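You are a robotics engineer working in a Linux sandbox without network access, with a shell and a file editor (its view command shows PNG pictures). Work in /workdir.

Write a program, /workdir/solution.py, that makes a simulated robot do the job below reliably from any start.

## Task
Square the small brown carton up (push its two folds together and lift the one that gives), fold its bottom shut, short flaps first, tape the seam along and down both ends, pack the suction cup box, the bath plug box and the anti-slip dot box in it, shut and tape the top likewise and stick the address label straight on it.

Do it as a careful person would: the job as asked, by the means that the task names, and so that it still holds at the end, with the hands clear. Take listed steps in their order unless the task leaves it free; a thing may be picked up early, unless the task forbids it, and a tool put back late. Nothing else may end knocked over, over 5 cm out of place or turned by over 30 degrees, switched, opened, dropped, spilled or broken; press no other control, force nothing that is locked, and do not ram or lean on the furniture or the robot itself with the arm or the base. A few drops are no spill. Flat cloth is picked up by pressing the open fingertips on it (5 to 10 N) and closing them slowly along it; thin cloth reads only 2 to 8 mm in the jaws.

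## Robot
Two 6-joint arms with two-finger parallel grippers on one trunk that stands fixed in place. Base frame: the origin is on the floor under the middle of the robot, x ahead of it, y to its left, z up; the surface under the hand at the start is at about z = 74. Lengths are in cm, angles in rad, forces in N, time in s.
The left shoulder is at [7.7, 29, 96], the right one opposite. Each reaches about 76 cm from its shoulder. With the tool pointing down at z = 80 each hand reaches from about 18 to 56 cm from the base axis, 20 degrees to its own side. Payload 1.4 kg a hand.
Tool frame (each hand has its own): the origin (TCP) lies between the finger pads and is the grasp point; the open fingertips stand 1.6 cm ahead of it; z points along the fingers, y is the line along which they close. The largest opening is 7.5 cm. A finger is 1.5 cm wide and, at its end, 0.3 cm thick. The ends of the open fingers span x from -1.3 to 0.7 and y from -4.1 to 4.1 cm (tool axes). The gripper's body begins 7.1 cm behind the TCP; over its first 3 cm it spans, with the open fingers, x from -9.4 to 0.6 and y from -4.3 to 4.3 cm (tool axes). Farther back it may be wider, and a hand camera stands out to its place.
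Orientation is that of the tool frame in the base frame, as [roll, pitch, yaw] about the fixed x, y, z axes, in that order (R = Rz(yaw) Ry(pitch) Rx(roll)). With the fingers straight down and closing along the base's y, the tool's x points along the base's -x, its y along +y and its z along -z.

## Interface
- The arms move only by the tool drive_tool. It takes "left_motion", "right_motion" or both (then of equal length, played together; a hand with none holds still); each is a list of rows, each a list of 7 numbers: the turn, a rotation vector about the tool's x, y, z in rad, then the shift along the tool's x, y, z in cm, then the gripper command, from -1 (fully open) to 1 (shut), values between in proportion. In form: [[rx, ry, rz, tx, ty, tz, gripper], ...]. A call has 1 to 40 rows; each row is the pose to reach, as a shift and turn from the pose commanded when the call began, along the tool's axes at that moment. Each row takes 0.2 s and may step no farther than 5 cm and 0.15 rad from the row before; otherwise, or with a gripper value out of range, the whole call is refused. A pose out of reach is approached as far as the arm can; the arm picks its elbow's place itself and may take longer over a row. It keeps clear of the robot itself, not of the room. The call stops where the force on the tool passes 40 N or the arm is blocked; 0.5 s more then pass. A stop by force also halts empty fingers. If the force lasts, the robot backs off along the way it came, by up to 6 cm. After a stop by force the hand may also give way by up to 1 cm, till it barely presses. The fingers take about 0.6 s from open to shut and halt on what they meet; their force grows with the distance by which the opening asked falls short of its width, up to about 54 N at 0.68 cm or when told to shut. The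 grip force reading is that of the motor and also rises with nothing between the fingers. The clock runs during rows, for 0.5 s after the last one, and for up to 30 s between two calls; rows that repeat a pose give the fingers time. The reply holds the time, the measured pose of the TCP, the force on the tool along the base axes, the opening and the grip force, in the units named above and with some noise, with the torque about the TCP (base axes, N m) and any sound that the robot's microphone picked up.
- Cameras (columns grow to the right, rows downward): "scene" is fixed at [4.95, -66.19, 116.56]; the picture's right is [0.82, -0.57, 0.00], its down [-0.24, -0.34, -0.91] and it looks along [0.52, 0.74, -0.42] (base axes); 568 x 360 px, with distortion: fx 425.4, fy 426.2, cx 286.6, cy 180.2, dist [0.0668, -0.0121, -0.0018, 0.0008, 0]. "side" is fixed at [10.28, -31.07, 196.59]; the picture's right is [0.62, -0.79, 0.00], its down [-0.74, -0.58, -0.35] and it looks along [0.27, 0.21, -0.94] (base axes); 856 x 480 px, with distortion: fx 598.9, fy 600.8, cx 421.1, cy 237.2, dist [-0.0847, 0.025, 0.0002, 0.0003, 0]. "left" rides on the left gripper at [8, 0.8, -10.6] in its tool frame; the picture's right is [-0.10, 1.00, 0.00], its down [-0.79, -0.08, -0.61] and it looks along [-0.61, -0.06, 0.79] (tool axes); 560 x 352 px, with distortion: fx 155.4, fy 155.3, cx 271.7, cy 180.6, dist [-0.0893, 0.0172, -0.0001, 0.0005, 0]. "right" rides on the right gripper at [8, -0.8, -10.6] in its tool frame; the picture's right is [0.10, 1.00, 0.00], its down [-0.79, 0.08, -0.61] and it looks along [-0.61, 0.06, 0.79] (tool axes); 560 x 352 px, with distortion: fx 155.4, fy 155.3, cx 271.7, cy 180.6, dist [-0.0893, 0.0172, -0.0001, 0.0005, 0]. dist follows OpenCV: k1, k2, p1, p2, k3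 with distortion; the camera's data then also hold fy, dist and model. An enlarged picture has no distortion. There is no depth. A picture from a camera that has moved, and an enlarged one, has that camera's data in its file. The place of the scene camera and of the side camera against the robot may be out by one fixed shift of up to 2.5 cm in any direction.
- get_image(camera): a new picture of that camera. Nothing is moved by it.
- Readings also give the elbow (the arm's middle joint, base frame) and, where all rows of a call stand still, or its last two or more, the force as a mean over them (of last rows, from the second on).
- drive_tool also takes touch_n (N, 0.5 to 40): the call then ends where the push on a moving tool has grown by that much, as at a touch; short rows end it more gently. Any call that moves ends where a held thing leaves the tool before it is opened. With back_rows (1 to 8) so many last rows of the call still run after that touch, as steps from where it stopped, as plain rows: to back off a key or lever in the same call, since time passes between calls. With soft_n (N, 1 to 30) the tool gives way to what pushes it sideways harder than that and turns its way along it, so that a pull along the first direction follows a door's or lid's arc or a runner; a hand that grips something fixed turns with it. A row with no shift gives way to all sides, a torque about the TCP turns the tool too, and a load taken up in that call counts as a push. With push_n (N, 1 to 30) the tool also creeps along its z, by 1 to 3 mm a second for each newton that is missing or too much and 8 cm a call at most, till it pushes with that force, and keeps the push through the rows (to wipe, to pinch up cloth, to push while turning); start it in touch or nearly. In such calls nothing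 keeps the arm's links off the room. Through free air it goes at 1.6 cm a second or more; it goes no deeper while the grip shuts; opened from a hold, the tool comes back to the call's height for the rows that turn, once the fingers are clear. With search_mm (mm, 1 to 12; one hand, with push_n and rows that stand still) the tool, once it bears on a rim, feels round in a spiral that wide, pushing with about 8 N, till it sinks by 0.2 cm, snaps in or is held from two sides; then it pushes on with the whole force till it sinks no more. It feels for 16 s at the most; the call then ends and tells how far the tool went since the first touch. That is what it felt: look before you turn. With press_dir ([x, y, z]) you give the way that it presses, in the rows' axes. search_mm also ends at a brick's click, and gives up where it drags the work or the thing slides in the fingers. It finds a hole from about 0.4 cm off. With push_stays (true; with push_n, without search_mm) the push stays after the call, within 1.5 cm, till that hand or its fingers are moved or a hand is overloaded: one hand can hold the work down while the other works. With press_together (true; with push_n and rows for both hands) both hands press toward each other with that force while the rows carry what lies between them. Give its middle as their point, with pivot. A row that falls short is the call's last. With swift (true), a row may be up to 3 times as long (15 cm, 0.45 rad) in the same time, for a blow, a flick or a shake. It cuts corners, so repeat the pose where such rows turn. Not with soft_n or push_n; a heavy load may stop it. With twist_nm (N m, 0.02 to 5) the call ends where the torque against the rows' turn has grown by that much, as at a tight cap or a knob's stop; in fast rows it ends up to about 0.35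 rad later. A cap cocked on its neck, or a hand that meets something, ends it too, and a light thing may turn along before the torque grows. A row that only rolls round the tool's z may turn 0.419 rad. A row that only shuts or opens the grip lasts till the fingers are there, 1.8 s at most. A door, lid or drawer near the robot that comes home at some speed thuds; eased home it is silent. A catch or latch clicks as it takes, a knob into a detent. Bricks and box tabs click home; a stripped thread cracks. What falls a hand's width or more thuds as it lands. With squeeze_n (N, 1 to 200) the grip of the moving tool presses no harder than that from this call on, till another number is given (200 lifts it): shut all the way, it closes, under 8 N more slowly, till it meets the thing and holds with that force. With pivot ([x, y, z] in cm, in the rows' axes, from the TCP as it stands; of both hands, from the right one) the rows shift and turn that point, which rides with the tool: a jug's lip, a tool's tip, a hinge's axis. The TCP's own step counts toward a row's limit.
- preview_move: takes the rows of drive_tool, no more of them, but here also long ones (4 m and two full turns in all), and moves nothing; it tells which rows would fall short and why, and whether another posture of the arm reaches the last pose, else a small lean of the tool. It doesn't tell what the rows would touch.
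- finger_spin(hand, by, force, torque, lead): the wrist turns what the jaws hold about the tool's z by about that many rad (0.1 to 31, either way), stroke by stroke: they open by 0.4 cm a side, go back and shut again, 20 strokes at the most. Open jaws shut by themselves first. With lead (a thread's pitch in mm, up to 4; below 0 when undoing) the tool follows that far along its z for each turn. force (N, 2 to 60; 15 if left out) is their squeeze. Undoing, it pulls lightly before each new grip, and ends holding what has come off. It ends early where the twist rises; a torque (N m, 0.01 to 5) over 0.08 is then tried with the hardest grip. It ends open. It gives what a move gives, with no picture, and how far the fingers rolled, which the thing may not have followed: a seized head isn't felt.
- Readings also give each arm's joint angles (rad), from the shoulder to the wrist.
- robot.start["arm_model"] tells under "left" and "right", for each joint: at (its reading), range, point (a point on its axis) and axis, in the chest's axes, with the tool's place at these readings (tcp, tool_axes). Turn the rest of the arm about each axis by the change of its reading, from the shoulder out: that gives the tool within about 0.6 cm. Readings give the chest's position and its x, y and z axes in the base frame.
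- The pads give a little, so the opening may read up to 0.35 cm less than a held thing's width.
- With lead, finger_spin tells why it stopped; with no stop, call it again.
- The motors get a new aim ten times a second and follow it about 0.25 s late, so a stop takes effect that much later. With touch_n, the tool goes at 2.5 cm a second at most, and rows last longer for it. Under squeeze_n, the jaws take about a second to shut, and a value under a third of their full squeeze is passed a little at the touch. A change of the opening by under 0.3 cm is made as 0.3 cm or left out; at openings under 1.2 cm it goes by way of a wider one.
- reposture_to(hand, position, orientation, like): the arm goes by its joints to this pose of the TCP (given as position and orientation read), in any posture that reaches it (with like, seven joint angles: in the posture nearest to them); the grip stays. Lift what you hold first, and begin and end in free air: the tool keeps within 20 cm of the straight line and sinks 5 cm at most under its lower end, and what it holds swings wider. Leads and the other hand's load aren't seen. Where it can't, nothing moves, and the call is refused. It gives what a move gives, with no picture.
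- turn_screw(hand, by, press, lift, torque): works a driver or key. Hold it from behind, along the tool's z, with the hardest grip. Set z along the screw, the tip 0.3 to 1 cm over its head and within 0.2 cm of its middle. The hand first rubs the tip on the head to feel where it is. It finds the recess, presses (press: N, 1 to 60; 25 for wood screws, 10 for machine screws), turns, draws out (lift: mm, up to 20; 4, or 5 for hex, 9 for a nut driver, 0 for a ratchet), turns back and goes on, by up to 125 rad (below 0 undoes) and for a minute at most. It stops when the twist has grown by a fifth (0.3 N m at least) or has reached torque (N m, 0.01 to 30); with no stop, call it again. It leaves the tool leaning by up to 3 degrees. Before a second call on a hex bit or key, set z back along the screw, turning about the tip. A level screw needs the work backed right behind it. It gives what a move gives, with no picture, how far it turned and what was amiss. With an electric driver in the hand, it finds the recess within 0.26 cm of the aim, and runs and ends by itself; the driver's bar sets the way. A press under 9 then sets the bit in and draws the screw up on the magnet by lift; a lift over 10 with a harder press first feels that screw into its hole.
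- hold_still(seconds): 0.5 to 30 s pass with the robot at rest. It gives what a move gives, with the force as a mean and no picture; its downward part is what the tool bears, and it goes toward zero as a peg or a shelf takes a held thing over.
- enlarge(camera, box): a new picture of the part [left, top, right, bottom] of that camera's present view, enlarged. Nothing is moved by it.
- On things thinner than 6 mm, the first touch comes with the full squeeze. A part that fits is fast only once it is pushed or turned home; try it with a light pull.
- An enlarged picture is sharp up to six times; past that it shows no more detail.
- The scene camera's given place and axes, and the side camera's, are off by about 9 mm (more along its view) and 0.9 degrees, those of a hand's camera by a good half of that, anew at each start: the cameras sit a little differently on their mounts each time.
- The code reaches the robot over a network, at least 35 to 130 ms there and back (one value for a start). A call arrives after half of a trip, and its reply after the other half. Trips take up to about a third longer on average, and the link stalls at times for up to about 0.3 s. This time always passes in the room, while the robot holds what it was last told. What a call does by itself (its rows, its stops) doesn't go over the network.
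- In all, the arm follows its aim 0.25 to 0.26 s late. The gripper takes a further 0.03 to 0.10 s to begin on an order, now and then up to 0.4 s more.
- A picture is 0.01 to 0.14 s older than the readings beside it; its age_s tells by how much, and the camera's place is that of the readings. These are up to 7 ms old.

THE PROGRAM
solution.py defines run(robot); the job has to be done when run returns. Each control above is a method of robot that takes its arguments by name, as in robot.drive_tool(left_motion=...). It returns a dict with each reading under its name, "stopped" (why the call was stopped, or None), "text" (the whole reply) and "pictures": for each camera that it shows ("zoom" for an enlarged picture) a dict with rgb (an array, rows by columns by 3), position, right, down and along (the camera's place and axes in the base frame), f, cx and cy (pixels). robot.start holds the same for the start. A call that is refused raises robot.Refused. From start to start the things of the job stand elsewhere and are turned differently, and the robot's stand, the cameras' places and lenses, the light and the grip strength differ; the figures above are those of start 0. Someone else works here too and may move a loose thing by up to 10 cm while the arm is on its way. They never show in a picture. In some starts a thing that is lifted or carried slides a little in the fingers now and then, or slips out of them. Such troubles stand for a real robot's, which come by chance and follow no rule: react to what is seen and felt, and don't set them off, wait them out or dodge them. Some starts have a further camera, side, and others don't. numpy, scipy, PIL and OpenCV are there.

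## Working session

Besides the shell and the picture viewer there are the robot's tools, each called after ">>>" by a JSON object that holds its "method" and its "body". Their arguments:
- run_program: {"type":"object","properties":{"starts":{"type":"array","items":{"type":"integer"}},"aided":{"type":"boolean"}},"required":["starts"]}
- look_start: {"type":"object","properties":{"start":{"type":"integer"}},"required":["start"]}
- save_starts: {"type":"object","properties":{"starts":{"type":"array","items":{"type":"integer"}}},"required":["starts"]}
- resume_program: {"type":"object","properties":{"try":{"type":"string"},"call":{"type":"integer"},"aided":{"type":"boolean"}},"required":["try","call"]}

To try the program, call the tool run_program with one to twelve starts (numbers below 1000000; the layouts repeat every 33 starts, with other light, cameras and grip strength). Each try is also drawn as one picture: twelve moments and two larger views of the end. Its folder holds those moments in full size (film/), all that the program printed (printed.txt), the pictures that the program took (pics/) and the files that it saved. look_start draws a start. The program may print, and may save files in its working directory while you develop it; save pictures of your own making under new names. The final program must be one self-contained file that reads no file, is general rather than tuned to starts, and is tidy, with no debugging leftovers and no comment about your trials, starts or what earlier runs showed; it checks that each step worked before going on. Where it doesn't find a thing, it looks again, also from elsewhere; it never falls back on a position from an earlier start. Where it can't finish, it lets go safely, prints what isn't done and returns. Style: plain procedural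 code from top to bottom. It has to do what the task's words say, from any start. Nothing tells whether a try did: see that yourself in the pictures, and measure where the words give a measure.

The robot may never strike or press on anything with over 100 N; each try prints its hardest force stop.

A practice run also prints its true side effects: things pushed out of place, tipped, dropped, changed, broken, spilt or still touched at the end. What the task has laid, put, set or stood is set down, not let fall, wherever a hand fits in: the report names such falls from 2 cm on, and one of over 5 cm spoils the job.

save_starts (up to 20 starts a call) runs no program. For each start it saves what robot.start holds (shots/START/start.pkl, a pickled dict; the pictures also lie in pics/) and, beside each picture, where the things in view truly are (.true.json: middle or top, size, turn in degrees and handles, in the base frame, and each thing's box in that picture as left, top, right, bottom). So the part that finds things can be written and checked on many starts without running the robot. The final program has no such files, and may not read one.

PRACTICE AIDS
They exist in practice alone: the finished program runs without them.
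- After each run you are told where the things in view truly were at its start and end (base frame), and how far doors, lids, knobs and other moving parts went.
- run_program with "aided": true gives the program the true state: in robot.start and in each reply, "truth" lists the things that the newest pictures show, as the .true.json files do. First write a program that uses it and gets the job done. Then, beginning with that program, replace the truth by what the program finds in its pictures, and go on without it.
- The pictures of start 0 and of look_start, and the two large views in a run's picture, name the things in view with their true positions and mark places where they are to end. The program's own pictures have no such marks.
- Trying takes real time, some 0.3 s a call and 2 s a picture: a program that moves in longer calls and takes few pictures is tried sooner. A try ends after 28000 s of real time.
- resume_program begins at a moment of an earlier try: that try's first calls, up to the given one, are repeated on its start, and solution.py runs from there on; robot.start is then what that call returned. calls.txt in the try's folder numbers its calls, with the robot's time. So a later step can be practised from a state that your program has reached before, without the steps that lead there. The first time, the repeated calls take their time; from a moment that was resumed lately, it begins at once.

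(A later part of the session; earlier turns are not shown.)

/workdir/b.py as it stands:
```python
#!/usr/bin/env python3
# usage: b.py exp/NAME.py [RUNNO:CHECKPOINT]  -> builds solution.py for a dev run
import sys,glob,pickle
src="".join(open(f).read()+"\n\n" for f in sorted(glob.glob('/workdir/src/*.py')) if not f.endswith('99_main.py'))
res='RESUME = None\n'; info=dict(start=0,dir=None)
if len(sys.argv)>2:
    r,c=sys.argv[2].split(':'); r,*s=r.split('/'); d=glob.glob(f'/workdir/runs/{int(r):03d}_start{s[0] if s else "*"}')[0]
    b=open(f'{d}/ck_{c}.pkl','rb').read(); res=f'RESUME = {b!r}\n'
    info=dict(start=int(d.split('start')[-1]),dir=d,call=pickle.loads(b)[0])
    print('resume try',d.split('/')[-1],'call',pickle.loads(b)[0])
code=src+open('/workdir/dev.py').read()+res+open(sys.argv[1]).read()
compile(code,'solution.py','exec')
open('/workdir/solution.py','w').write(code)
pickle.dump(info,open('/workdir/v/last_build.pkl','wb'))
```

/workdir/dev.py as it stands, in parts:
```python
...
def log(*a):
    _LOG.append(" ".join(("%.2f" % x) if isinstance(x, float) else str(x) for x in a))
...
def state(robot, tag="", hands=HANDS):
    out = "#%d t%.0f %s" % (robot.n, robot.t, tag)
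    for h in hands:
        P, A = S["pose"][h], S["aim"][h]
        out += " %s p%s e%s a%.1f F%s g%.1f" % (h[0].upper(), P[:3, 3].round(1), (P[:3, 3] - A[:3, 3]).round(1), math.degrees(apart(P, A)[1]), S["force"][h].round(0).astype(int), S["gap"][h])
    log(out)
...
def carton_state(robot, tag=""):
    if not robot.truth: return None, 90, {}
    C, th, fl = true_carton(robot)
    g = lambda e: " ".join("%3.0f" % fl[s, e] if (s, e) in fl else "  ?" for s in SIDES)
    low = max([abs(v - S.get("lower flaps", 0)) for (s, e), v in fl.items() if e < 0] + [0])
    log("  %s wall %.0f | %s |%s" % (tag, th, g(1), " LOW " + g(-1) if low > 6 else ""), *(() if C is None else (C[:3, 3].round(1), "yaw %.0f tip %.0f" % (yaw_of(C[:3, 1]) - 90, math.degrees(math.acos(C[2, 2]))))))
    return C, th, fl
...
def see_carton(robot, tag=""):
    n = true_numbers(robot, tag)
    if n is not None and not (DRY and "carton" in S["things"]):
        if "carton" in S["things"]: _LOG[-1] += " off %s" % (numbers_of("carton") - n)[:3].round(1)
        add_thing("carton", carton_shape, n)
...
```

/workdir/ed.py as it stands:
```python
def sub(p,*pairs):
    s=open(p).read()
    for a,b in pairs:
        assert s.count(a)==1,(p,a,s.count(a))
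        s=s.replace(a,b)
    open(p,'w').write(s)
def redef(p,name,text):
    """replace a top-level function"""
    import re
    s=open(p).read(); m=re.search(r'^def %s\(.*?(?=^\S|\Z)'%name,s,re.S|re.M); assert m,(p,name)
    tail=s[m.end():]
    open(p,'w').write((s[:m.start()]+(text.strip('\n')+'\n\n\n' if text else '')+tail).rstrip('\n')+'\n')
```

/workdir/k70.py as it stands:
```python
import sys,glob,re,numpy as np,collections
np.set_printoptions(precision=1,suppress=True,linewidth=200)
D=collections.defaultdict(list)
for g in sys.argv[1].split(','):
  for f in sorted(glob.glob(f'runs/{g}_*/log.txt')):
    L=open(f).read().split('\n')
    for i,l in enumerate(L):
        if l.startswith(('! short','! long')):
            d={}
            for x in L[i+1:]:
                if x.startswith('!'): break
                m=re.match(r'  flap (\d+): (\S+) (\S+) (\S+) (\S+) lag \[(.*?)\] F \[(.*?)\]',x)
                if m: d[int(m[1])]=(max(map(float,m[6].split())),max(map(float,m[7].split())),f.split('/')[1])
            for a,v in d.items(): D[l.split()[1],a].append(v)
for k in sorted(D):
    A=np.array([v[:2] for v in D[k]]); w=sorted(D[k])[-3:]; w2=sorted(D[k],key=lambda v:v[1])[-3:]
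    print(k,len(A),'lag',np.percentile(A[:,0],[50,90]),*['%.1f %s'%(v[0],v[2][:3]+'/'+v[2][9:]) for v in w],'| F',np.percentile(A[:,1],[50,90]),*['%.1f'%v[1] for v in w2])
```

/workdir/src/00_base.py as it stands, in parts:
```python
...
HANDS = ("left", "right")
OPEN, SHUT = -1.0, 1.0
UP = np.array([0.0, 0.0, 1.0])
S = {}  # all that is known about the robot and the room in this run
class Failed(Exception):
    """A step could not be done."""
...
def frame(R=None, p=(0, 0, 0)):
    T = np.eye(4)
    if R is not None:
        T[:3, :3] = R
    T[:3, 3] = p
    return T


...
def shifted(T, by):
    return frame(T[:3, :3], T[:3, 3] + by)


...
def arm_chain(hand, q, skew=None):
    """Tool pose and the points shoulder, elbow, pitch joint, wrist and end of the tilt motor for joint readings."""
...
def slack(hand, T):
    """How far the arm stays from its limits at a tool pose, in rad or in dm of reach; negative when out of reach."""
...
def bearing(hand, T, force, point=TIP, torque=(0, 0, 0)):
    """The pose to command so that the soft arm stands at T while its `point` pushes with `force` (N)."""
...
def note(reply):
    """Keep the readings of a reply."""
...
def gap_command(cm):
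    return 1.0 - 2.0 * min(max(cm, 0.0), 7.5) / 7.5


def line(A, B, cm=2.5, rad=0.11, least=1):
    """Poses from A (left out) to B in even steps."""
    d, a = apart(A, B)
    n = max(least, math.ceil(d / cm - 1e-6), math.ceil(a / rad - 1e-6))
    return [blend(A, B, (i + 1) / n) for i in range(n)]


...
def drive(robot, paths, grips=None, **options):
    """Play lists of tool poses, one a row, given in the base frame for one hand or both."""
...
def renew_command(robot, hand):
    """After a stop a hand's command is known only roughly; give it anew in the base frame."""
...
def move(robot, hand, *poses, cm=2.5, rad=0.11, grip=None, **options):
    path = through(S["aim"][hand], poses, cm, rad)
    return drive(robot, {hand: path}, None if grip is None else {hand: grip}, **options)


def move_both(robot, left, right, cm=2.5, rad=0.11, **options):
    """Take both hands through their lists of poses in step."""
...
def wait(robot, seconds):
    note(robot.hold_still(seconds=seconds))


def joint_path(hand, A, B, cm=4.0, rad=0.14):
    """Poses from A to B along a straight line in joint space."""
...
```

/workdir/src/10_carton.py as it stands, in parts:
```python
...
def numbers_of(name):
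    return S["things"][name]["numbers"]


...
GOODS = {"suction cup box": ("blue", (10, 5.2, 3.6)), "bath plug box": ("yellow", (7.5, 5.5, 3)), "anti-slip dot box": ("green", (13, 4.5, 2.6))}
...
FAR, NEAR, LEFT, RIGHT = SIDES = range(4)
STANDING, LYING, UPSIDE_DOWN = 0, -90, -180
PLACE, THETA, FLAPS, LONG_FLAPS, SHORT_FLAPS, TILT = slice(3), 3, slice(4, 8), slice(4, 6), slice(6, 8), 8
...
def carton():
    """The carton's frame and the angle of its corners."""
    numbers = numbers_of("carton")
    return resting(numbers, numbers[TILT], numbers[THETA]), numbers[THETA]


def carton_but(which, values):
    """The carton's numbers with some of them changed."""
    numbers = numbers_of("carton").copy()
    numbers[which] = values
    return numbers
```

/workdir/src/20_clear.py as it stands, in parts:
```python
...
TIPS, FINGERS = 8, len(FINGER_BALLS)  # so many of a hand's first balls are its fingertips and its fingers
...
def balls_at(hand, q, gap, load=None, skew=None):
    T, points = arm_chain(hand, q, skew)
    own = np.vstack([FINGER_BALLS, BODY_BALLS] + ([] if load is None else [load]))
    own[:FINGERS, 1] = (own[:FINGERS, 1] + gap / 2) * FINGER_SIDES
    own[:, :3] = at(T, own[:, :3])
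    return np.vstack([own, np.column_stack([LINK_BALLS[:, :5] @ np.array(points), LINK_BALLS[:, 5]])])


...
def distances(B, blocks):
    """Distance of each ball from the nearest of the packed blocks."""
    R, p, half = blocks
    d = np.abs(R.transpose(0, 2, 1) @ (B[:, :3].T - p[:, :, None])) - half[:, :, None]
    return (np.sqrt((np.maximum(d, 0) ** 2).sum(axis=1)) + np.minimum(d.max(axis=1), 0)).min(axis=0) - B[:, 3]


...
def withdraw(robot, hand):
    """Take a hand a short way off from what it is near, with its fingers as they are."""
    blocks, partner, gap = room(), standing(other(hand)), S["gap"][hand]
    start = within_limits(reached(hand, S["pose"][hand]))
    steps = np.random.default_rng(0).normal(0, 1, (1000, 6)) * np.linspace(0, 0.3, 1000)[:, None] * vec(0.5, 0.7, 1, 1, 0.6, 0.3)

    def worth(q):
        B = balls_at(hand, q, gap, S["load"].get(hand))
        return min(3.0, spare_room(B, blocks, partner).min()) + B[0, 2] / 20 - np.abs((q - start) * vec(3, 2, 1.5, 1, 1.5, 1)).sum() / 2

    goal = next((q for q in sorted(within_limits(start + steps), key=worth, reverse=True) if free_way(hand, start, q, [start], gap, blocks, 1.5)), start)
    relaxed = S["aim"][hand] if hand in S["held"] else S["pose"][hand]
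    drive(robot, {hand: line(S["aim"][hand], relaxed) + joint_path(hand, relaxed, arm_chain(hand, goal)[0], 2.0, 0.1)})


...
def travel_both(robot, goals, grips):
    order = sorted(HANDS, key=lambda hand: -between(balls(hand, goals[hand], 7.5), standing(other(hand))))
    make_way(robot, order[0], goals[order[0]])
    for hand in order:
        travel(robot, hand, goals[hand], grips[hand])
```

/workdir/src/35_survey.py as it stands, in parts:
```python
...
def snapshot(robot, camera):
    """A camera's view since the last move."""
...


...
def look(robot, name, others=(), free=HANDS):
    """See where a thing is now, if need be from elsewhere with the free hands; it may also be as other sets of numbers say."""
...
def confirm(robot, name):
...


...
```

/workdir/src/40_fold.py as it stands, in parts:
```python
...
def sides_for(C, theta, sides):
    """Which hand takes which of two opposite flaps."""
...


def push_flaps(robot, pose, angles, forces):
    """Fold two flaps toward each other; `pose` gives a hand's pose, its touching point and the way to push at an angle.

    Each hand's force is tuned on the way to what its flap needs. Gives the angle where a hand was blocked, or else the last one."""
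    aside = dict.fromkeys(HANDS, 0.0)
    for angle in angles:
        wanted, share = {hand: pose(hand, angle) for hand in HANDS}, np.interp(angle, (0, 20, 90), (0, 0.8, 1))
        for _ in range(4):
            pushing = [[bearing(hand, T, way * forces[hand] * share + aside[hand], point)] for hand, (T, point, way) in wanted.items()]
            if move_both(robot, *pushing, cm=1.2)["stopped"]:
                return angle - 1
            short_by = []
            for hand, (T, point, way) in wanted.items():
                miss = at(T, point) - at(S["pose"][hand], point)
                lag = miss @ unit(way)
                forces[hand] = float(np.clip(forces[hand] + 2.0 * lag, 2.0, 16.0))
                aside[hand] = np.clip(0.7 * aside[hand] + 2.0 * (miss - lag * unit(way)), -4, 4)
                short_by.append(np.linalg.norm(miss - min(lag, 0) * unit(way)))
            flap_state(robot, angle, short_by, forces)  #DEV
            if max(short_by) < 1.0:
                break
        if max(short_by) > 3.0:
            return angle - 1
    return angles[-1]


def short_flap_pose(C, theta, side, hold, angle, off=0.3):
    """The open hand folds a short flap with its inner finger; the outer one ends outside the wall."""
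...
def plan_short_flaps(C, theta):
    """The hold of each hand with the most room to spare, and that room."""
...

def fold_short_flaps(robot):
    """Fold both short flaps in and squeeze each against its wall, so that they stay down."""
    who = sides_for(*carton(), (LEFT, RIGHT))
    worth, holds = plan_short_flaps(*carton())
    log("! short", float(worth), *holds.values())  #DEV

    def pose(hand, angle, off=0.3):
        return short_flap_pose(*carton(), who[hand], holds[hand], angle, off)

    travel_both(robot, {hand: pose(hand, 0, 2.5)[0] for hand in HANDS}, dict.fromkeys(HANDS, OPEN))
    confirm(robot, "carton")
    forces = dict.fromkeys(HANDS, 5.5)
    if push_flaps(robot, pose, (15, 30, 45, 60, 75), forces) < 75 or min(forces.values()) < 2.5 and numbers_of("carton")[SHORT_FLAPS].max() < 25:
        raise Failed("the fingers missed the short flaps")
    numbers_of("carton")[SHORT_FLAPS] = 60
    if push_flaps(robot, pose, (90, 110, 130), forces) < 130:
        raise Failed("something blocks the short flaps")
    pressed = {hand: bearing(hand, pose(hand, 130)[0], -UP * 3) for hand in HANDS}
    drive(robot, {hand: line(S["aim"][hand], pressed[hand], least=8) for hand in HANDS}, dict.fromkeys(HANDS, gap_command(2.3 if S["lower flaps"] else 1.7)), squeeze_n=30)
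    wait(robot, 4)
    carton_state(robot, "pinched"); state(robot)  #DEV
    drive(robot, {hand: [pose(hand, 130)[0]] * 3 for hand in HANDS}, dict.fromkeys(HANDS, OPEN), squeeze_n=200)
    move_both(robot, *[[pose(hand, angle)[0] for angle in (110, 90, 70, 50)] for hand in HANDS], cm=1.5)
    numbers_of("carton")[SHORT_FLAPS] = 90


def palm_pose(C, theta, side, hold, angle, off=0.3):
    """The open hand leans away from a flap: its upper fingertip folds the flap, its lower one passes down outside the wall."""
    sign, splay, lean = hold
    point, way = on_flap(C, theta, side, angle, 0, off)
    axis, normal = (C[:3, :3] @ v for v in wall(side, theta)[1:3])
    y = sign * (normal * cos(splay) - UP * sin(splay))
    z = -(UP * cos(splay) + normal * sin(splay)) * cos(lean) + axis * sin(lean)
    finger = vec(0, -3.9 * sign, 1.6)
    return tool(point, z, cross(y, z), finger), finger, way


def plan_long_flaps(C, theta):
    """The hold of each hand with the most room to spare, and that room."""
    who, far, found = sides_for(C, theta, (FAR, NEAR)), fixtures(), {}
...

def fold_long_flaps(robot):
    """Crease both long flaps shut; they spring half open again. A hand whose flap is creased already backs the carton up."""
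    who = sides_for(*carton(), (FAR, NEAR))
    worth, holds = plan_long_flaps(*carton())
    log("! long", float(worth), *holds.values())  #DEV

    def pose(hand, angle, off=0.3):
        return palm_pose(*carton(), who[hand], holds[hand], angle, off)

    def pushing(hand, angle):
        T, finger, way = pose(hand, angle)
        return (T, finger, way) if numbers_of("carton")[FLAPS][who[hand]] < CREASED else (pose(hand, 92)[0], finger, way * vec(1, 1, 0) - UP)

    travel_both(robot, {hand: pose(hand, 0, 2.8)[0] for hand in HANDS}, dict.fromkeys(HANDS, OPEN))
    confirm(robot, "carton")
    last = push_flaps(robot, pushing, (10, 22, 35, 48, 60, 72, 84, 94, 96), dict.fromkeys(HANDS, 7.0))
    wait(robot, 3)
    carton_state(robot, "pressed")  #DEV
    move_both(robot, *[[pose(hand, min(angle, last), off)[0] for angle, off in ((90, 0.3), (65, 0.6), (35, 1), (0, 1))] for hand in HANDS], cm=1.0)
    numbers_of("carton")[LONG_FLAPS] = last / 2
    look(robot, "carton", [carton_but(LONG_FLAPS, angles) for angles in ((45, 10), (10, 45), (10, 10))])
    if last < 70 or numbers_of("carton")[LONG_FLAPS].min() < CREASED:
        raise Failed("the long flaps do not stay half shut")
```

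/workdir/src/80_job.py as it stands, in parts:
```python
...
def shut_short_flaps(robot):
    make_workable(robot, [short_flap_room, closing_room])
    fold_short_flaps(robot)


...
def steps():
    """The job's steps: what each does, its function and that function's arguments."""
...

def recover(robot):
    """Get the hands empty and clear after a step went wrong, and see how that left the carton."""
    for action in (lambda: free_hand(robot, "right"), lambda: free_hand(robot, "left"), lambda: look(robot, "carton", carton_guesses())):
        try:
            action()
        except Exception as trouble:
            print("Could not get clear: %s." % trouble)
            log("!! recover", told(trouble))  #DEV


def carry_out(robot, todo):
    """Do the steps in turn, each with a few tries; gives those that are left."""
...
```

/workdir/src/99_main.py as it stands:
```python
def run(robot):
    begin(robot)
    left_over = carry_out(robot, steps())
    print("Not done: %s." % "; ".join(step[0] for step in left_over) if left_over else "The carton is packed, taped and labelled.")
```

```bash
cd /workdir && python k70.py '07[5-9],08?' | head -9; grep -B4 "at 70 N" runs/0[6-8]*/log.txt | cut -c1-200; grep -B3 "passed its limit" runs/08[01]*/log.txt runs/075*/log.txt| cut -c1-190
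```

```text
('long', 10) 63 lag [0.7 0.8] 0.9 075/278 1.0 089/398 1.0 075/266 | F [7.4 7.9] 8.8 9.4 13.7
('long', 22) 63 lag [0.6 0.7] 0.7 084/386 0.8 075/284 0.8 084/372 | F [7.9 8.5] 9.4 9.7 13.4
('long', 35) 63 lag [0.6 0.8] 0.9 075/284 0.9 080/317 0.9 075/278 | F [8.2 9.1] 9.6 10.0 12.8
('long', 48) 63 lag [0.3 0.7] 0.8 075/278 0.9 075/278 1.0 084/383 | F [7.8 8.8] 9.5 9.5 12.3
('long', 60) 63 lag [0.3 0.7] 0.7 075/271 0.9 075/278 1.1 075/278 | F [7.6 8.9] 9.1 12.2 16.0
('long', 72) 61 lag [0.4 0.6] 0.8 075/292 0.9 080/306 1.0 084/386 | F [7.8 9.3] 9.6 9.7 9.9
('long', 84) 61 lag [0.4 0.7] 0.8 080/311 0.8 084/366 0.8 080/306 | F [8.  9.2] 9.9 9.9 10.0
('long', 94) 61 lag [0.5 0.9] 0.9 080/306 0.9 084/386 0.9 075/280 | F [8.5 9.7] 10.2 10.4 10.9
('long', 96) 61 lag [0.6 0.9] 1.0 075/282 1.0 084/386 1.0 075/280 | F [ 9.3 10.5] 12.5 13.5 14.6
runs/074_start232/log.txt-  flap 96: 90 49 90 90 lag [0.3 3.7] F [ 9.8 16. ] [-0.7 -3.1]
runs/074_start232/log.txt-  flap 96: 90 49 90 90 lag [0.2 3.7] F [ 9.9 16. ] [-0.7 -3.1]
runs/074_start232/log.txt-   #626 drive_tool stopped in row 1 (right hand): the force on the tool passed its limit at 40 N (the readings are from after the stop); the commanded pose is now the measure
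runs/074_start232/log.txt-  flap 96: 75 44 89 88 lag [1.3 4.9] F [12.4 16. ] [-0.7 -3.1]
runs/074_start232/log.txt:   #627 drive_tool stopped in row 12 (right hand): the force on the tool passed its limit at 70 N (the readings are from after the stop); the commanded pose is now the measur
--
runs/074_start251/log.txt-  flap 48: 1 10 99 61 lag [5.7 1.4] F [16. 16.] [1.9 1. ]
runs/074_start251/log.txt-  flap 48: 1 10 99 62 lag [5.7 1.4] F [16. 16.] [2. 1.]
runs/074_start251/log.txt-  flap 48: 1 11 99 62 lag [5.7 1.4] F [16. 16.] [2. 1.]
runs/074_start251/log.txt-  flap 48: 1 11 99 62 lag [5.7 1.4] F [16. 16.] [2. 1.]
runs/074_start251/log.txt:   #197 drive_tool stopped in row 3 (right hand): the force on the tool passed its limit at 70 N (the readings are from after the stop); the commanded pose is now the measure
runs/080_start318/log.txt-#71 t185 pinched R p[31.4 -3.7 92.3] e[0.4 0.4 0.8] a4.6 F[0 0 0] g0.3
runs/080_start318/log.txt-#72 t192 set R p[ 52.3  -4.1 101.8] e[2.5 2.1 5.2] a17.5 F[ 4  4 11] g0.3
runs/080_start318/log.txt-   wall 71 |   2   1   0  -0 | [47.8 -4.5 89. ] yaw 47 tip 18
runs/080_start318/log.txt:   #73 drive_tool stopped in row 1 (right hand): the force on the tool passed its limit at 40 N (the readings are from after the stop); the commanded pose is now th
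--
runs/081_start326/log.txt-     tips [-1.38 11.36 -0.05] [ -0.78 -24.08   6.98] 0.00
runs/081_start326/log.txt-  push (12, 10) span 36.64 wall 7 |   1   1  -1   ? | [ 36.1 -15.2  75.3] yaw -35 tip 90
runs/081_start326/log.txt-     tips [-1.38 11.43 -0.05] [ -0.3  -25.15   1.81] 0.00
runs/081_start326/log.txt:   #92 drive_tool stopped in row 7 (left hand): the force on the tool passed its limit at 50 N (the readings are from after the stop); the commanded pose is now the
--
runs/075_start278/log.txt-  flap 48: 47 45 88 88 lag [0.1 0.9] F [7.4 8.7] [-0.4 -0.2]
runs/075_start278/log.txt-  flap 60: 58 48 88 88 lag [0.1 1.2] F [ 7.2 10.7] [-0.4 -0.2]
runs/075_start278/log.txt-  flap 60: 59 48 88 88 lag [0.1 0.9] F [ 6.8 12.2] [-0.4 -0.2]
runs/075_start278/log.txt:   #502 drive_tool stopped in row 3 (right hand): the force on the tool passed its limit at 40 N (the readings are from after the stop); the commanded pose is now t
--
runs/075_start278/log.txt-  flap 60: 90 49 90 90 lag [0.3 1.1] F [13. 16.] [ 0.7 -1.7]
runs/075_start278/log.txt-  flap 60: 90 49 90 90 lag [0.2 1.1] F [13. 16.] [ 0.7 -1.7]
runs/075_start278/log.txt-  flap 60: 90 49 90 90 lag [0.1 1.1] F [12.9 16. ] [ 0.7 -1.7]
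runs/075_start278/log.txt:   #536 drive_tool stopped in row 3 (right hand): the force on the tool passed its limit at 44 N (the readings are from after the stop); the commanded pose is now t
```

```bash
cd /workdir && python - <<'E'
from ed import *
sub('src/40_fold.py',
('''def push_flaps(robot, pose, angles, forces):''','''def push_flaps(robot, pose, angles, forces, most_force=16.0, most_lag=2.2):'''),
('''2.0 * lag, 2.0, 16.0))''','''2.0 * lag, 2.0, most_force))'''),
('''if max(short_by) > 3.0:''','''if max(short_by) > most_lag:'''))
redef('src/40_fold.py','fold_short_flaps','''def fold_short_flaps(robot):
    """Fold both short flaps in and squeeze each against its wall, so that they stay down."""
    who = sides_for(*carton(), (LEFT, RIGHT))
    worth, holds = plan_short_flaps(*carton())
    log("! short", float(worth), *holds.values())  #DEV

    def pose(hand, angle, off=0.3):
        return short_flap_pose(*carton(), who[hand], holds[hand], angle, off)

    def back_off(*stops):
        move_both(robot, *[[pose(hand, *stop)[0] for stop in stops] for hand in HANDS], cm=1.5)

    travel_both(robot, {hand: pose(hand, 0, 2.5)[0] for hand in HANDS}, dict.fromkeys(HANDS, OPEN))
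    confirm(robot, "carton")
    forces, upright = dict.fromkeys(HANDS, 5.5), numbers_of("carton")[SHORT_FLAPS].max() < 25
    if push_flaps(robot, pose, (15, 30), forces) < 30:
        back_off((5,), (0, 2.5))
        spread_long_flaps(robot)
        raise Failed("the short flaps did not give")
    for tries_left in (2, 1, 0):
        if push_flaps(robot, pose, (45, 60, 75), forces) < 75 or upright and min(forces.values()) < 2.5:
            raise Failed("the fingers missed the short flaps")
        before, upright, numbers_of("carton")[SHORT_FLAPS] = {hand: pose(hand, 75)[0] for hand in HANDS}, False, 65
        look(robot, "carton", [carton_but(THETA, 88)], free=())  # a skewed carton shifts as the flaps square it
        if not tries_left or max(abs((pose(hand, 75)[0] - T)[:3, 3] @ carton()[0][:3, 1]) for hand, T in before.items()) < 1:
            break
        log("! reseat", *[(pose(hand, 75)[0] - T)[:3, 3] @ carton()[0][:3, 1] for hand, T in before.items()])  #DEV
        back_off((60, 1.5), (35, 2))
    if push_flaps(robot, pose, (90, 110, 130), forces, 8.0, 1.4) < 130:
        back_off((90, 1), (60, 1.5), (35, 2))
        raise Failed("something blocks the short flaps")
    pressed = {hand: bearing(hand, pose(hand, 130)[0], -UP * 3) for hand in HANDS}
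    drive(robot, {hand: line(S["aim"][hand], pressed[hand], least=8) for hand in HANDS}, dict.fromkeys(HANDS, gap_command(2.3 if S["lower flaps"] else 1.7)), squeeze_n=30)
    wait(robot, 4)
    carton_state(robot, "pinched"); state(robot)  #DEV
    drive(robot, {hand: [pose(hand, 130)[0]] * 3 for hand in HANDS}, dict.fromkeys(HANDS, OPEN), squeeze_n=200)
    back_off((110,), (90,), (70,), (50,))
    numbers_of("carton")[SHORT_FLAPS] = 90
''')
sub('src/40_fold.py',('''def fold_long_flaps(robot):''','''def spread_long_flaps(robot):
    """Bend both long flaps outward; one that leans in stands between the short flaps and blocks them."""
    who, holds = sides_for(*carton(), (FAR, NEAR)), plan_long_flaps(*carton())[1]

    def pose(hand, angle, off=-1.2, height=-0.5):
        T, finger, way = palm_pose(*carton(), who[hand], holds[hand], -angle, off)
        return shifted(T, UP * height), finger, -way

    travel_both(robot, {hand: pose(hand, 0, -3, 3.5)[0] for hand in HANDS}, dict.fromkeys(HANDS, OPEN))
    confirm(robot, "carton")
    move_both(robot, *[[pose(hand, 0, -3)[0]] for hand in HANDS], cm=1.0)
    push_flaps(robot, pose, (8, 20, 32), dict.fromkeys(HANDS, 5.0), 10.0)
    move_both(robot, *[[pose(hand, 0, -3, height)[0] for height in (0, 3.5)] for hand in HANDS], cm=1.0)
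    carton_state(robot, "spread")  #DEV


def fold_long_flaps(robot):'''))
sub('src/80_job.py',('''def recover(robot):
    """Get the hands empty and clear after a step went wrong, and see how that left the carton."""
    for action in (lambda: free_hand''','''def relax(robot):
    """Stop the empty hands pressing on anything, both at once."""
    move_both(robot, *[[S["aim" if hand in S["held"] else "pose"][hand]] for hand in HANDS])


def recover(robot):
    """Get the hands empty and clear after a step went wrong, and see how that left the carton."""
    for action in (lambda: relax(robot), lambda: free_hand'''))
sub('src/20_clear.py',('''    drive(robot, {hand: line(S["aim"][hand], relaxed) + joint_path(hand, relaxed, arm_chain(hand, goal)[0], 2.0, 0.1)})
''','''    if distances(balls_at(hand, goal, gap)[:FINGERS], blocks).min() < 0.3 and hand not in S["held"]:  # fingers that are hemmed in come out straight
        log("! straight out", hand)  #DEV
        move(robot, hand, relaxed, *[T for back in range(1, 10) for T in [relaxed @ frame(None, (0, 0, -back))] if slack(hand, T) > 0])
    else:
        drive(robot, {hand: line(S["aim"][hand], relaxed) + joint_path(hand, relaxed, arm_chain(hand, goal)[0], 2.0, 0.1)})
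'''))
E
grep -n "def shifted" -A3 src/00_base.py; grep -n "withdraw(" src/*.py
cat > exp/top394.py <<'E'
def experiment(robot):
    note(robot.start)
    S["lower flaps"] = 90
    for k in GOODS: S["things"].pop(k)
    S.update(sent=dict(S["read"]), aim=dict(S["pose"]), astray=dict.fromkeys(HANDS, True), grip=dict.fromkeys(HANDS, OPEN))
    for h in HANDS: renew_command(robot, h)
    numbers_of("carton")[3:] = 90, 0, 0, 0, 0, STANDING
    snapshot(robot, "side")
    see_carton(robot)
    look(robot, "carton")
    carry_out(robot, steps()[9:11])
E
./b.py exp/top394.py 89/394:s2
```

```text
65:def shifted(T, by):
66-    return frame(T[:3, :3], T[:3, 3] + by)
67-
68-
src/20_clear.py:156:def withdraw(robot, hand):
src/20_clear.py:180:            withdraw(robot, hand)
src/50_turn.py:87:    withdraw(robot, hand)
src/70_label.py:124:    withdraw(robot, "left")
src/80_job.py:104:    withdraw(robot, hand)
resume try 089_start394 call 56
```

>>> {"method": "resume_program", "body": {"try": "088_start394", "call": 452, "aided": true}}

```text
start 394: the program ran to its end; ended at 986 s after 91 calls; force stops 0; side effects: none; picture: runs/091_start394/film.png
truly, at the start (base frame, cm): suction cup box middle [37.6, 27.2, 75.8], turned 68.0 degrees; small brown carton inside top [38.6, -7.8, 81.8], turned -95.0 degrees; bath plug box middle [58.7, 11.9, 75.5], turned 73.0 degrees; anti-slip dot box middle [46.9, 22.9, 75.3], turned -89.0 degrees; address label middle [70.6, 5.3, 81.5], turned -79.0 degrees; small brown carton front bottom flap middle [34.1, -7.4, 74.2], turned to 0.0 degrees (shut 90.0, open 0.0); small brown carton left bottom flap middle [34.8, -4.0, 74.8], turned to 0.0 degrees (shut 90.0, open 0.0); small brown carton back bottom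 flap middle [32.9, -22.4, 75.1], turned to 0.0 degrees (shut 90.0, open 0.0); small brown carton left wall middle [43.3, -4.7, 74.8], turned to 2.0 degrees (shut 90.0, open 0.0); small brown carton back wall middle [41.8, -23.1, 75.1], turned to 178.0 degrees (shut 90.0, open 0.0); small brown carton right bottom flap middle [33.0, -25.9, 74.4], turned to -0.0 degrees (shut 90.0, open 0.0); small brown carton right wall middle [41.5, -26.6, 74.4], turned to 2.0 degrees (shut 90.0, open 0.0); small brown carton left top flap middle [51.8, -5.4, 74.8], turned to 0.0 degrees (shut 90.0, open 0.0); small brown carton front top flap middle [51.9, -8.9, 74.2], turned to 0.0 degrees (shut 90.0, open 0.0); small brown carton back top flap middle [50.6, -23.8, 75.1], turned to 0.0 degrees (shut 90.0, open 0.0); small brown carton right top flap middle [49.9, -27.3, 74.4], turned to -0.0 degrees (shut 90.0, open 0.0)
truly, at the end (base frame, cm): small brown carton middle [46.0, 0.5, 79.2], turned -39.0 degrees; suction cup box middle [37.3, -7.9, 76.4], turned 138.0 degrees; address label middle [70.6, 5.3, 81.5], turned -79.0 degrees; small brown carton back top flap middle [38.4, -9.3, 86.7], turned to 51.8 degrees (shut 90.0, open 0.0); small brown carton front top flap middle [44.1, -1.9, 86.7], turned to 52.0 degrees (shut 90.0, open 0.0); small brown carton back wall middle [36.6, -11.7, 79.2], turned to 91.0 degrees (shut 90.0, open 0.0); small brown carton left top flap middle [35.6, -0.9, 84.1], turned to 87.8 degrees (shut 90.0, open 0.0); small brown carton right top flap middle [47.0, -10.2, 84.1], turned to 87.8 degrees (shut 90.0, open 0.0); small brown carton back bottom flap middle [39.0, -8.7, 74.2], turned to 90.1 degrees (shut 90.0, open 0.0); small brown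 carton left wall middle [32.6, 1.4, 79.2], turned to 89.0 degrees (shut 90.0, open 0.0); small brown carton right wall middle [50.0, -12.6, 79.2], turned to 89.0 degrees (shut 90.0, open 0.0); label feeder middle [73.9, 5.9, 77.7], turned -79.0 degrees; spare tape roll middle [78.2, 22.9, 76.4], turned 179.0 degrees; spare tape roll middle [70.4, 34.0, 76.4], turned 179.0 degrees; leaflet middle [72.0, -27.1, 87.3], turned -98.0 degrees
truly, parts that move: small brown carton front bottom flap turns from 90 (shut) to 0 (open) degrees: 0 at the start, 0 to 90.2 on the way, 90.1 at the end; small brown carton left bottom flap turns from 90 (shut) to 0 (open) degrees: 0 at the start, 0 to 90 on the way, 89.8 at the end; small brown carton back bottom flap turns from 90 (shut) to 0 (open) degrees: 0 at the start, 0 to 90.3 on the way, 90.1 at the end; small brown carton left wall turns from 90 (shut) to 0 (open) degrees: 2 at the start, 2 to 89 on the way, 89 at the end; small brown carton back wall turns from 90 (shut) to 0 (open) degrees: 178 at the start, 91 to 178 on the way, 91 at the end; small brown carton right bottom flap turns from 90 (shut) to 0 (open) degrees: -0 at the start, -0 to 90 on the way, 89.8 at the end; small brown carton right wall turns from 90 (shut) to 0 (open) degrees: 2 at the start, 2 to 89 on the way, 89 at the end; small brown carton left top flap turns from 90 (shut) to 0 (open) degrees: 0 at the start, 0 to 136.9 on the way, 87.8 at the end
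Could not fold the short top flaps: the short flaps did not give.
```

```bash
cd /workdir; d=$(ls -d runs/* | tail -1); echo $d; cut -c1-170 $d/log.txt | head -90
```

```text
runs/091_start394
   wall 92 |   1   4   1   1 | [41.8 -4.7 79.2] yaw 46 tip 0 off [  1.9   0.1 -51.7]
! ==== 9 fold the short top flaps t842 ck s9 call 62
#62 see gun [ 50.9 -57.5] [30.] s78 n120 d0.10
! short 1.35 (-3.5, -1, 0, 0, 0) (-3.5, -1, 0, 10, 0)
  flap 15: 1 4 2 2 lag [1.2 1.6] F [7.9 7.9] [0.2 0. ]
  flap 15: 1 4 2 2 lag [1.2 1.5] F [10.2 10.1] [0.2 0. ]
  flap 15: 1 4 2 2 lag [1.2 1.2] F [12.7 12.1] [0.2 0.1]
  flap 15: 1 4 2 2 lag [1.2 1.2] F [15.2 14. ] [0.2 0.1]
  flap 30: 1 4 2 2 lag [2.6 2.6] F [16. 16.] [0.3 0.1]
  flap 30: 1 4 2 2 lag [2.6 2.5] F [16. 16.] [0.3 0.1]
  flap 30: 1 4 2 2 lag [2.6 2.5] F [16. 16.] [0.3 0.1]
  flap 30: 1 4 2 2 lag [2.6 2.4] F [16. 16.] [0.3 0.1]
  flap 8: -7 -3 2 1 lag [0.4 0.5] F [5.5 5.8] [-0.2 -0.2]
  flap 20: -16 -16 2 1 lag [0.5 0.1] F [5.5 5.6] [-0.2 -0.2]
  flap 32: -24 -26 2 1 lag [0.7 0.1] F [5.9 5.5] [-0.2 -0.2]
  spread wall 92 |  -8 -10   2   1 | [41.6 -4.9 79.2] yaw 47 tip 0
!! FAILED fold the short top flaps the short flaps did not give
#97 see carton [41.4 -5.1] [ 46.  92.  -5. -10.   1.   5.  -0.] err [-0.2 -0.2] [0 0 3 0 0 3] s86 n389 d0.08 [81, 51]
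! short 1.35 (-3.5, -1, 0, 0, 0) (-3.5, -1, 0, 10, 0)
  flap 15: -8 -10 15 12 lag [0.4 0.8] F [5.1 5.3] [0.2 0.2]
  flap 30: -8 -10 28 24 lag [0.1 0.7] F [5.3 5.6] [0.2 0.3]
  flap 45: -8 -10 44 42 lag [0.4 0.6] F [5.2 5.4] [0.2 0.3]
  flap 60: -8 -10 60 56 lag [0.3 0.2] F [5.1 5.3] [0.2 0.3]
  flap 75: -8 -10 78 73 lag [0.4 0.2] F [4.2 4.8] [0.2 0.3]
#112 see carton [41.4 -4.8] [ 47.  92.  -9. -10.  66.  74.  -0.] err [-0.2 -0.1] [ -1   0  -2   0 -12   1] s89 n272 d0.07 [82, 77]
  flap 90: -8 -10 92 89 lag [0.8 0.5] F [3.4 4.2] [0.2 0.1]
  flap 110: -99 -10 113 112 lag [0.3 0.4] F [2.3 3. ] [0.2 0.1]
  flap 130: -99 -10 133 126 lag [0.3 0.5] F [2.  3.1] [0.2 0.1]
  pinched wall 92 |   ? -10 137 144 | [41.6 -4.7 79.2] yaw 48 tip 0
#117 t943  L p[32.3 -1.  81.9] e[ 1.  -1.1  0.7] a3.1 F[-2  2  3] g3.6 R p[ 46.1 -14.4  81.8] e[-0.3  0.2  0.7] a0.5 F[ 0 -2  4] g2.8
! ==== 10 fold the long top flaps t947 ck s10 call 119
! long 0.58 (1, 30, -30) (-1, 40, 10)
  flap 10: 3 7 82 85 lag [0.9 0.2] F [7.9 7.2] [ 0.1 -0. ]
  flap 22: 11 24 82 86 lag [0.6 0.5] F [8.3 7.3] [-0.  -0.6]
  flap 35: 13 30 82 86 lag [1.4 0.8] F [10.7  8.4] [-0.  -0.6]
  flap 35: 15 32 83 87 lag [1.1 0.7] F [12.5  9.3] [-0.  -0.6]
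  flap 35: 16 34 83 87 lag [0.8 0.6] F [13.8 10. ] [-0.1 -0.7]
  flap 48: 57 53 88 88 lag [0.2 0.6] F [10.7  9.3] [-0.1 -0.8]
  flap 60: 62 63 88 88 lag [0.4 0.4] F [9.3 8.7] [-0.1 -0.8]
  flap 72: 72 74 89 89 lag [0.6 0.3] F [8.5 8. ] [-0.1 -0.8]
  flap 84: 90 82 90 90 lag [0.3 0.1] F [7.2 7.8] [-0.1 -0.8]
  flap 94: 90 90 90 90 lag [0.4 0.2] F [7.6 7.7] [-0.1 -0.8]
  flap 96: 90 90 90 90 lag [0.4 0.2] F [8.3 7.9] [-0.1 -0.8]
  pressed wall 91 |  90  90  90  90 | [41.3 -5.6 79.2] yaw 51 tip 0
#147 see carton [41.1 -5.5] [51. 91. 51. 50. 90. 90. -0.] err [-0.2  0.1] [-1  0 -1 -1  2  2] s87 n265 d0.07 [80, 69, 69, 62]
real time 316 s, calls 147, sim 985 s
```

```bash
cd /workdir && cat > exp/two.py <<'E'
def experiment(robot):
    k = S.get("step", 0)
    left = carry_out(robot, steps()[k:k + 1])
    log("! LEFT", [s[0] for s in left][:1])
E
./b.py exp/two.py 89/394:s2; cat ckl.py; ls runs/089_start394 | grep look_1
```

```text
resume try 089_start394 call 56
# python ckl.py RUN/START NNN_name : checkpoint xNNN from a saved look
import sys,pickle,glob
r,n=sys.argv[1].split('/'); d='/workdir/runs/%03d_start%s'%(int(r),n)
st=pickle.load(open(glob.glob('%s/look_%s*.pkl'%(d,sys.argv[2]))[0],'rb'))[1]; k=int(sys.argv[2][:3])
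pickle.dump((k,st),open('%s/ck_x%d.pkl'%(d,k),'wb'))
look_102_anti.pkl
look_102_bath.pkl
look_102_cart.pkl
look_102_feed.pkl
look_102_gun.pkl
look_102_suct.pkl
look_111_anti.pkl
look_111_bath.pkl
look_111_cart.pkl
look_111_feed.pkl
look_111_gun.pkl
look_111_suct.pkl
look_120_anti.pkl
look_120_bath.pkl
look_120_cart.pkl
look_120_feed.pkl
look_120_gun.pkl
look_120_suct.pkl
look_129_anti.pkl
look_129_bath.pkl
look_129_cart.pkl
look_129_feed.pkl
look_129_gun.pkl
look_129_suct.pkl
look_138_anti.pkl
look_138_bath.pkl
look_138_cart.pkl
look_138_feed.pkl
look_138_gun.pkl
look_138_suct.pkl
look_147_cart.pkl
```

>>> {"method": "resume_program", "body": {"try": "089_start394", "call": 56, "aided": true}}

```text
start 394: the program ran to its end; ended at 236 s after 47 calls; force stops 0; side effects: none; picture: runs/092_start394/film.png
truly, at the start (base frame, cm): suction cup box middle [37.6, 27.2, 75.8], turned 68.0 degrees; small brown carton inside top [38.6, -7.8, 81.8], turned -95.0 degrees; bath plug box middle [58.7, 11.9, 75.5], turned 73.0 degrees; anti-slip dot box middle [46.9, 22.9, 75.3], turned -89.0 degrees; address label middle [70.6, 5.3, 81.5], turned -79.0 degrees; small brown carton front bottom flap middle [34.1, -7.4, 74.2], turned to 0.0 degrees (shut 90.0, open 0.0); small brown carton left bottom flap middle [34.8, -4.0, 74.8], turned to 0.0 degrees (shut 90.0, open 0.0); small brown carton back bottom flap middle [32.9, -22.4, 75.1], turned to 0.0 degrees (shut 90.0, open 0.0); small brown carton left wall middle [43.3, -4.7, 74.8], turned to 2.0 degrees (shut 90.0, open 0.0); small brown carton back wall middle [41.8, -23.1, 75.1], turned to 178.0 degrees (shut 90.0, open 0.0); small brown carton right bottom flap middle [33.0,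 -25.9, 74.4], turned to -0.0 degrees (shut 90.0, open 0.0); small brown carton right wall middle [41.5, -26.6, 74.4], turned to 2.0 degrees (shut 90.0, open 0.0); small brown carton left top flap middle [51.8, -5.4, 74.8], turned to 0.0 degrees (shut 90.0, open 0.0); small brown carton front top flap middle [51.9, -8.9, 74.2], turned to 0.0 degrees (shut 90.0, open 0.0); small brown carton back top flap middle [50.6, -23.8, 75.1], turned to 0.0 degrees (shut 90.0, open 0.0); small brown carton right top flap middle [49.9, -27.3, 74.4], turned to -0.0 degrees (shut 90.0, open 0.0)
truly, at the end (base frame, cm): small brown carton middle [34.3, -10.7, 86.6], turned -40.0 degrees; suction cup box middle [37.6, 27.2, 75.8], turned 68.0 degrees; small brown carton inside top [39.2, -4.8, 91.1], turned -40.0 degrees; bath plug box middle [58.7, 12.0, 75.5], turned 73.0 degrees; anti-slip dot box middle [46.9, 22.9, 75.3], turned -89.0 degrees; address label middle [70.6, 5.3, 81.5], turned -79.0 degrees; small brown carton right bottom flap middle [45.4, -9.8, 90.1], turned to 109.1 degrees (shut 90.0, open 0.0); small brown carton left bottom flap middle [33.6, -0.2, 90.1], turned to 108.6 degrees (shut 90.0, open 0.0); small brown carton right wall middle [48.0, -12.3, 86.6], turned to 87.3 degrees (shut 90.0, open 0.0); small brown carton left wall middle [31.0, 2.2, 86.6], turned to 87.3 degrees (shut 90.0, open 0.0); small brown carton front bottom flap middle [34.2, -10.7, 95.5], turned to -1.4 degrees (shut 90.0, open 0.0); small brown carton back bottom flap middle [44.8, 0.7, 95.5], turned to -1.5 degrees (shut 90.0, open 0.0); small brown carton back wall middle [44.7, 0.6, 86.6], turned to 92.7 degrees (shut 90.0, open 0.0); small brown carton right top flap middle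 [48.0, -12.3, 78.2], turned to -0.0 degrees (shut 90.0, open 0.0); small brown carton left top flap middle [31.0, 2.2, 78.2], turned to 0.4 degrees (shut 90.0, open 0.0); small brown carton front top flap middle [34.3, -10.6, 77.8], turned to 1.3 degrees (shut 90.0, open 0.0)
truly, parts that move: small brown carton front bottom flap turns from 90 (shut) to 0 (open) degrees: 0 at the start, -9.3 to 0.1 on the way, -1.4 at the end; small brown carton left bottom flap turns from 90 (shut) to 0 (open) degrees: 0 at the start, 0 to 164.7 on the way, 108.6 at the end; small brown carton back bottom flap turns from 90 (shut) to 0 (open) degrees: 0 at the start, -8.3 to 0.5 on the way, -1.5 at the end; small brown carton left wall turns from 90 (shut) to 0 (open) degrees: 2 at the start, 2 to 135 on the way, 87.3 at the end; small brown carton back wall turns from 90 (shut) to 0 (open) degrees: 178 at the start, 45 to 178 on the way, 92.7 at the end; small brown carton right bottom flap turns from 90 (shut) to 0 (open) degrees: -0 at the start, -0 to 165.8 on the way, 109.1 at the end; small brown carton right wall turns from 90 (shut) to 0 (open) degrees: 2 at the start, 2 to 135 on the way, 87.3 at the end; small brown carton left top flap turns from 90 (shut) to 0 (open) degrees: 0 at the start, 0 to 0.4 on the way, 0.4 at the end
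```

```bash
cd /workdir; d=$(ls -d runs/* | tail -1); echo $d; cut -c1-170 $d/log.txt | head -90
```

```text
runs/092_start394
! ==== 2 fold the short bottom flaps t142 ck s2 call 56
! places 20 [42. -8. 46.] 4.0 [ 42. -10.  40.] 4.0
! pinch 4.7 left [0, 3.5, -30, 1] 15 [42. -8. 46.]
#67 t168 pinched L p[33.6 -0.9 91.7] e[ 0.2 -0.4  0.7] a1.5 F[ 2  0 -3] g0.2
#68 t175 set L p[45.1 -0.2 97.6] e[-0.   0.2 -0.2] a0.4 F[ 1 -1  2] g0.2
   wall 74 |   0   0   0   2 | [40.9 -6.5 86.7] yaw 46 tip 0
#74 see carton [40.8 -6.5] [45. 74. -1.  3. -1.  4.  0.] err [-0.1 -0. ] [ 0  0 -2  3 -1  3] s79 n290 d0.07 [73, 26]
#78 see carton [40.9 -6.5] [46. 73. -1.  3. -1.  4. -0.] err [-0.  -0.1] [ 0 -1 -2  3  0  3] s93 n314 d0.07 [87, 31]
! short 1.01 (-3.5, -1, 12, 0, 0) (-3.5, -1, 12, 20, 5)
  flap 15: -1 -1 12 10 lag [0.2 0.8] F [5.3 5.4] [0.1 0.3]
  flap 30: -3 -4 22 18 lag [0.5 0.9] F [6.2 6.8] [0.1 0.2]
  flap 45: -8 -9 34 32 lag [0.8 1.1] F [7.7 8.5] [0.1 0.3]
  flap 45: -4 -5 48 43 lag [0.3 0.6] F [7.6 7.3] [-1.   1.1]
  flap 60: -6 -8 59 54 lag [0.4 0.8] F [7.9 7.1] [-1.   1.1]
  flap 75: -2 -3 80 77 lag [0.5 0.7] F [6.9 5.6] [-1.5  1.3]
#94 see carton [39.5 -5.1] [51. 85. -1. -3. 77. 77. -0.] err [0.1 0.1] [ 1 -2  0  0 -3  0] s75 n257 d0.09 [57, 69]
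  flap 90: -2 -2 100 91 lag [0.6 0.2] F [4.7 4.7] [-0.1  0. ]
  flap 110: -2 -2 119 118 lag [0.2 0.6] F [2.7 3. ] [-0.2  0. ]
  flap 130: -2 -2 134 128 lag [0.2 0.3] F [2. 3.] [-0.2  0. ]
   #98 drive_tool stopped in row 8 (left hand): the held thing left the tool; the commanded pose is now the measured one
   #99 drive_tool stopped in row 1 (left hand): the held thing left the tool; the commanded pose is now the measured one
  pinched wall 87 |  -2  -1 165 166 | [39.4 -4.9 86.6] yaw 50 tip 0
#101 t232  L p[28.8 -0.5 88.4] e[ 0.3 -0.3  0.8] a1.3 F[-1  1  2] g1.6 R p[ 45.  -14.4  87.8] e[-0.3 -0.   0.1] a0.5 F[ 0 -1  2] g1.5
! LEFT []
real time 181 s, calls 103, sim 236 s
```

```bash
cd /workdir && python ckl.py 89/394 102_cart && cat > exp/rec1.py <<'E'
def experiment(robot):
    recover(robot)
    carton_state(robot, "recovered"); state(robot)
    k = S.get("step", 0)
    left = carry_out(robot, steps()[k:k + 2])
    log("! LEFT", [s[0] for s in left][:1])
E
./b.py exp/rec1.py 89/394:x102
```

```text
resume try 089_start394 call 102
```

>>> {"method": "resume_program", "body": {"try": "089_start394", "call": 102, "aided": true}}

```text
start 394: the program ran to its end; ended at 997 s after 206 calls; force stops 1, the hardest at 97 N; side effects: order carton is still touched; picture: runs/093_start394/film.png
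truly, at the start (base frame, cm): suction cup box middle [37.6, 27.2, 75.8], turned 68.0 degrees; small brown carton inside top [38.6, -7.8, 81.8], turned -95.0 degrees; bath plug box middle [58.7, 11.9, 75.5], turned 73.0 degrees; anti-slip dot box middle [46.9, 22.9, 75.3], turned -89.0 degrees; address label middle [70.6, 5.3, 81.5], turned -79.0 degrees; small brown carton front bottom flap middle [34.1, -7.4, 74.2], turned to 0.0 degrees (shut 90.0, open 0.0); small brown carton left bottom flap middle [34.8, -4.0, 74.8], turned to 0.0 degrees (shut 90.0, open 0.0); small brown carton back bottom flap middle [32.9, -22.4, 75.1], turned to 0.0 degrees (shut 90.0, open 0.0); small brown carton left wall middle [43.3, -4.7, 74.8], turned to 2.0 degrees (shut 90.0, open 0.0); small brown carton back wall middle [41.8, -23.1, 75.1], turned to 178.0 degrees (shut 90.0, open 0.0); small brown carton right bottom flap middle [33.0, -25.9, 74.4], turned to -0.0 degrees (shut 90.0, open 0.0); small brown carton right wall middle [41.5, -26.6, 74.4], turned to 2.0 degrees (shut 90.0, open 0.0); small brown carton left top flap middle [51.8, -5.4, 74.8], turned to 0.0 degrees (shut 90.0, open 0.0); small brown carton front top flap middle [51.9, -8.9, 74.2], turned to 0.0 degrees (shut 90.0, open 0.0); small brown carton back top flap middle [50.6, -23.8, 75.1], turned to 0.0 degrees (shut 90.0, open 0.0); small brown carton right top flap middle [49.9, -27.3, 74.4], turned to -0.0 degrees (shut 90.0, open 0.0)
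truly, at the end (base frame, cm): small brown carton middle [17.6, -6.9, 82.0], turned -90.0 degrees; suction cup box middle [37.6, 27.2, 75.8], turned 68.0 degrees; small brown carton inside top [23.1, -6.8, 89.0], turned -90.0 degrees; bath plug box middle [58.7, 12.0, 75.5], turned 73.0 degrees; anti-slip dot box middle [46.9, 22.9, 75.3], turned -89.0 degrees; address label middle [70.6, 5.3, 81.5], turned -79.0 degrees; small brown carton back bottom flap middle [28.6, -7.5, 96.0], turned to -0.9 degrees (shut 90.0, open 0.0); small brown carton right bottom flap middle [22.8, -14.6, 90.0], turned to 78.5 degrees (shut 90.0, open 0.0); small brown carton right wall middle [24.7, -18.4, 84.9], turned to 87.4 degrees (shut 90.0, open 0.0); small brown carton back wall middle [31.9, -7.5, 87.7], turned to 92.6 degrees (shut 90.0, open 0.0); small brown carton right top flap middle [27.9, -18.4, 77.1], turned to 0.3 degrees (shut 90.0, open 0.0); small brown carton left bottom flap middle [23.1, 0.2, 88.6], turned to 97.4 degrees (shut 90.0, open 0.0); small brown carton back top flap middle [35.1, -7.6, 79.5], turned to 1.0 degrees (shut 90.0, open 0.0); small brown carton left wall middle [24.8, 4.0, 84.8], turned to 87.4 degrees (shut 90.0, open 0.0); small brown carton front bottom flap middle [14.3, -6.8, 90.2], turned to -0.4 degrees (shut 90.0, open 0.0); small brown carton left top flap middle [28.0, 3.9, 76.9], turned to 0.3 degrees (shut 90.0, open 0.0)
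truly, parts that move: small brown carton front bottom flap turns from 90 (shut) to 0 (open) degrees: 0 at the start, -7.7 to 0.1 on the way, -0.4 at the end; small brown carton left bottom flap turns from 90 (shut) to 0 (open) degrees: 0 at the start, 0 to 164 on the way, 97.4 at the end; small brown carton back bottom flap turns from 90 (shut) to 0 (open) degrees: 0 at the start, -7.6 to 3.8 on the way, -0.9 at the end; small brown carton left wall turns from 90 (shut) to 0 (open) degrees: 2 at the start, 2 to 88.7 on the way, 87.4 at the end; small brown carton back wall turns from 90 (shut) to 0 (open) degrees: 178 at the start, 91.3 to 178 on the way, 92.6 at the end; small brown carton right bottom flap turns from 90 (shut) to 0 (open) degrees: -0 at the start, -0 to 137.2 on the way, 78.5 at the end; small brown carton right wall turns from 90 (shut) to 0 (open) degrees: 2 at the start, 2 to 88.7 on the way, 87.4 at the end; small brown carton left top flap turns from 90 (shut) to 0 (open) degrees: 0 at the start, 0 to 0.4 on the way, 0.3 at the end
Could not get clear: the left hand finds no free way.
Could not fold the short bottom flaps: the carton is not to be seen.
Could not get clear: the carton is not to be seen.
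Could not fold the short bottom flaps: the carton is not to be seen.
Could not get clear: the carton is not to be seen.
Could not fold the short bottom flaps: the carton is not to be seen.
Could not get clear: the carton is not to be seen.
Could not fold the short bottom flaps: the carton is not to be seen.
Could not get clear: the carton is not to be seen.
Could not fold the short bottom flaps: the carton is not to be seen.
Could not get clear: the carton is not to be seen.
Could not fold the short bottom flaps: the carton is not to be seen.
Could not get clear: the carton is not to be seen.
```

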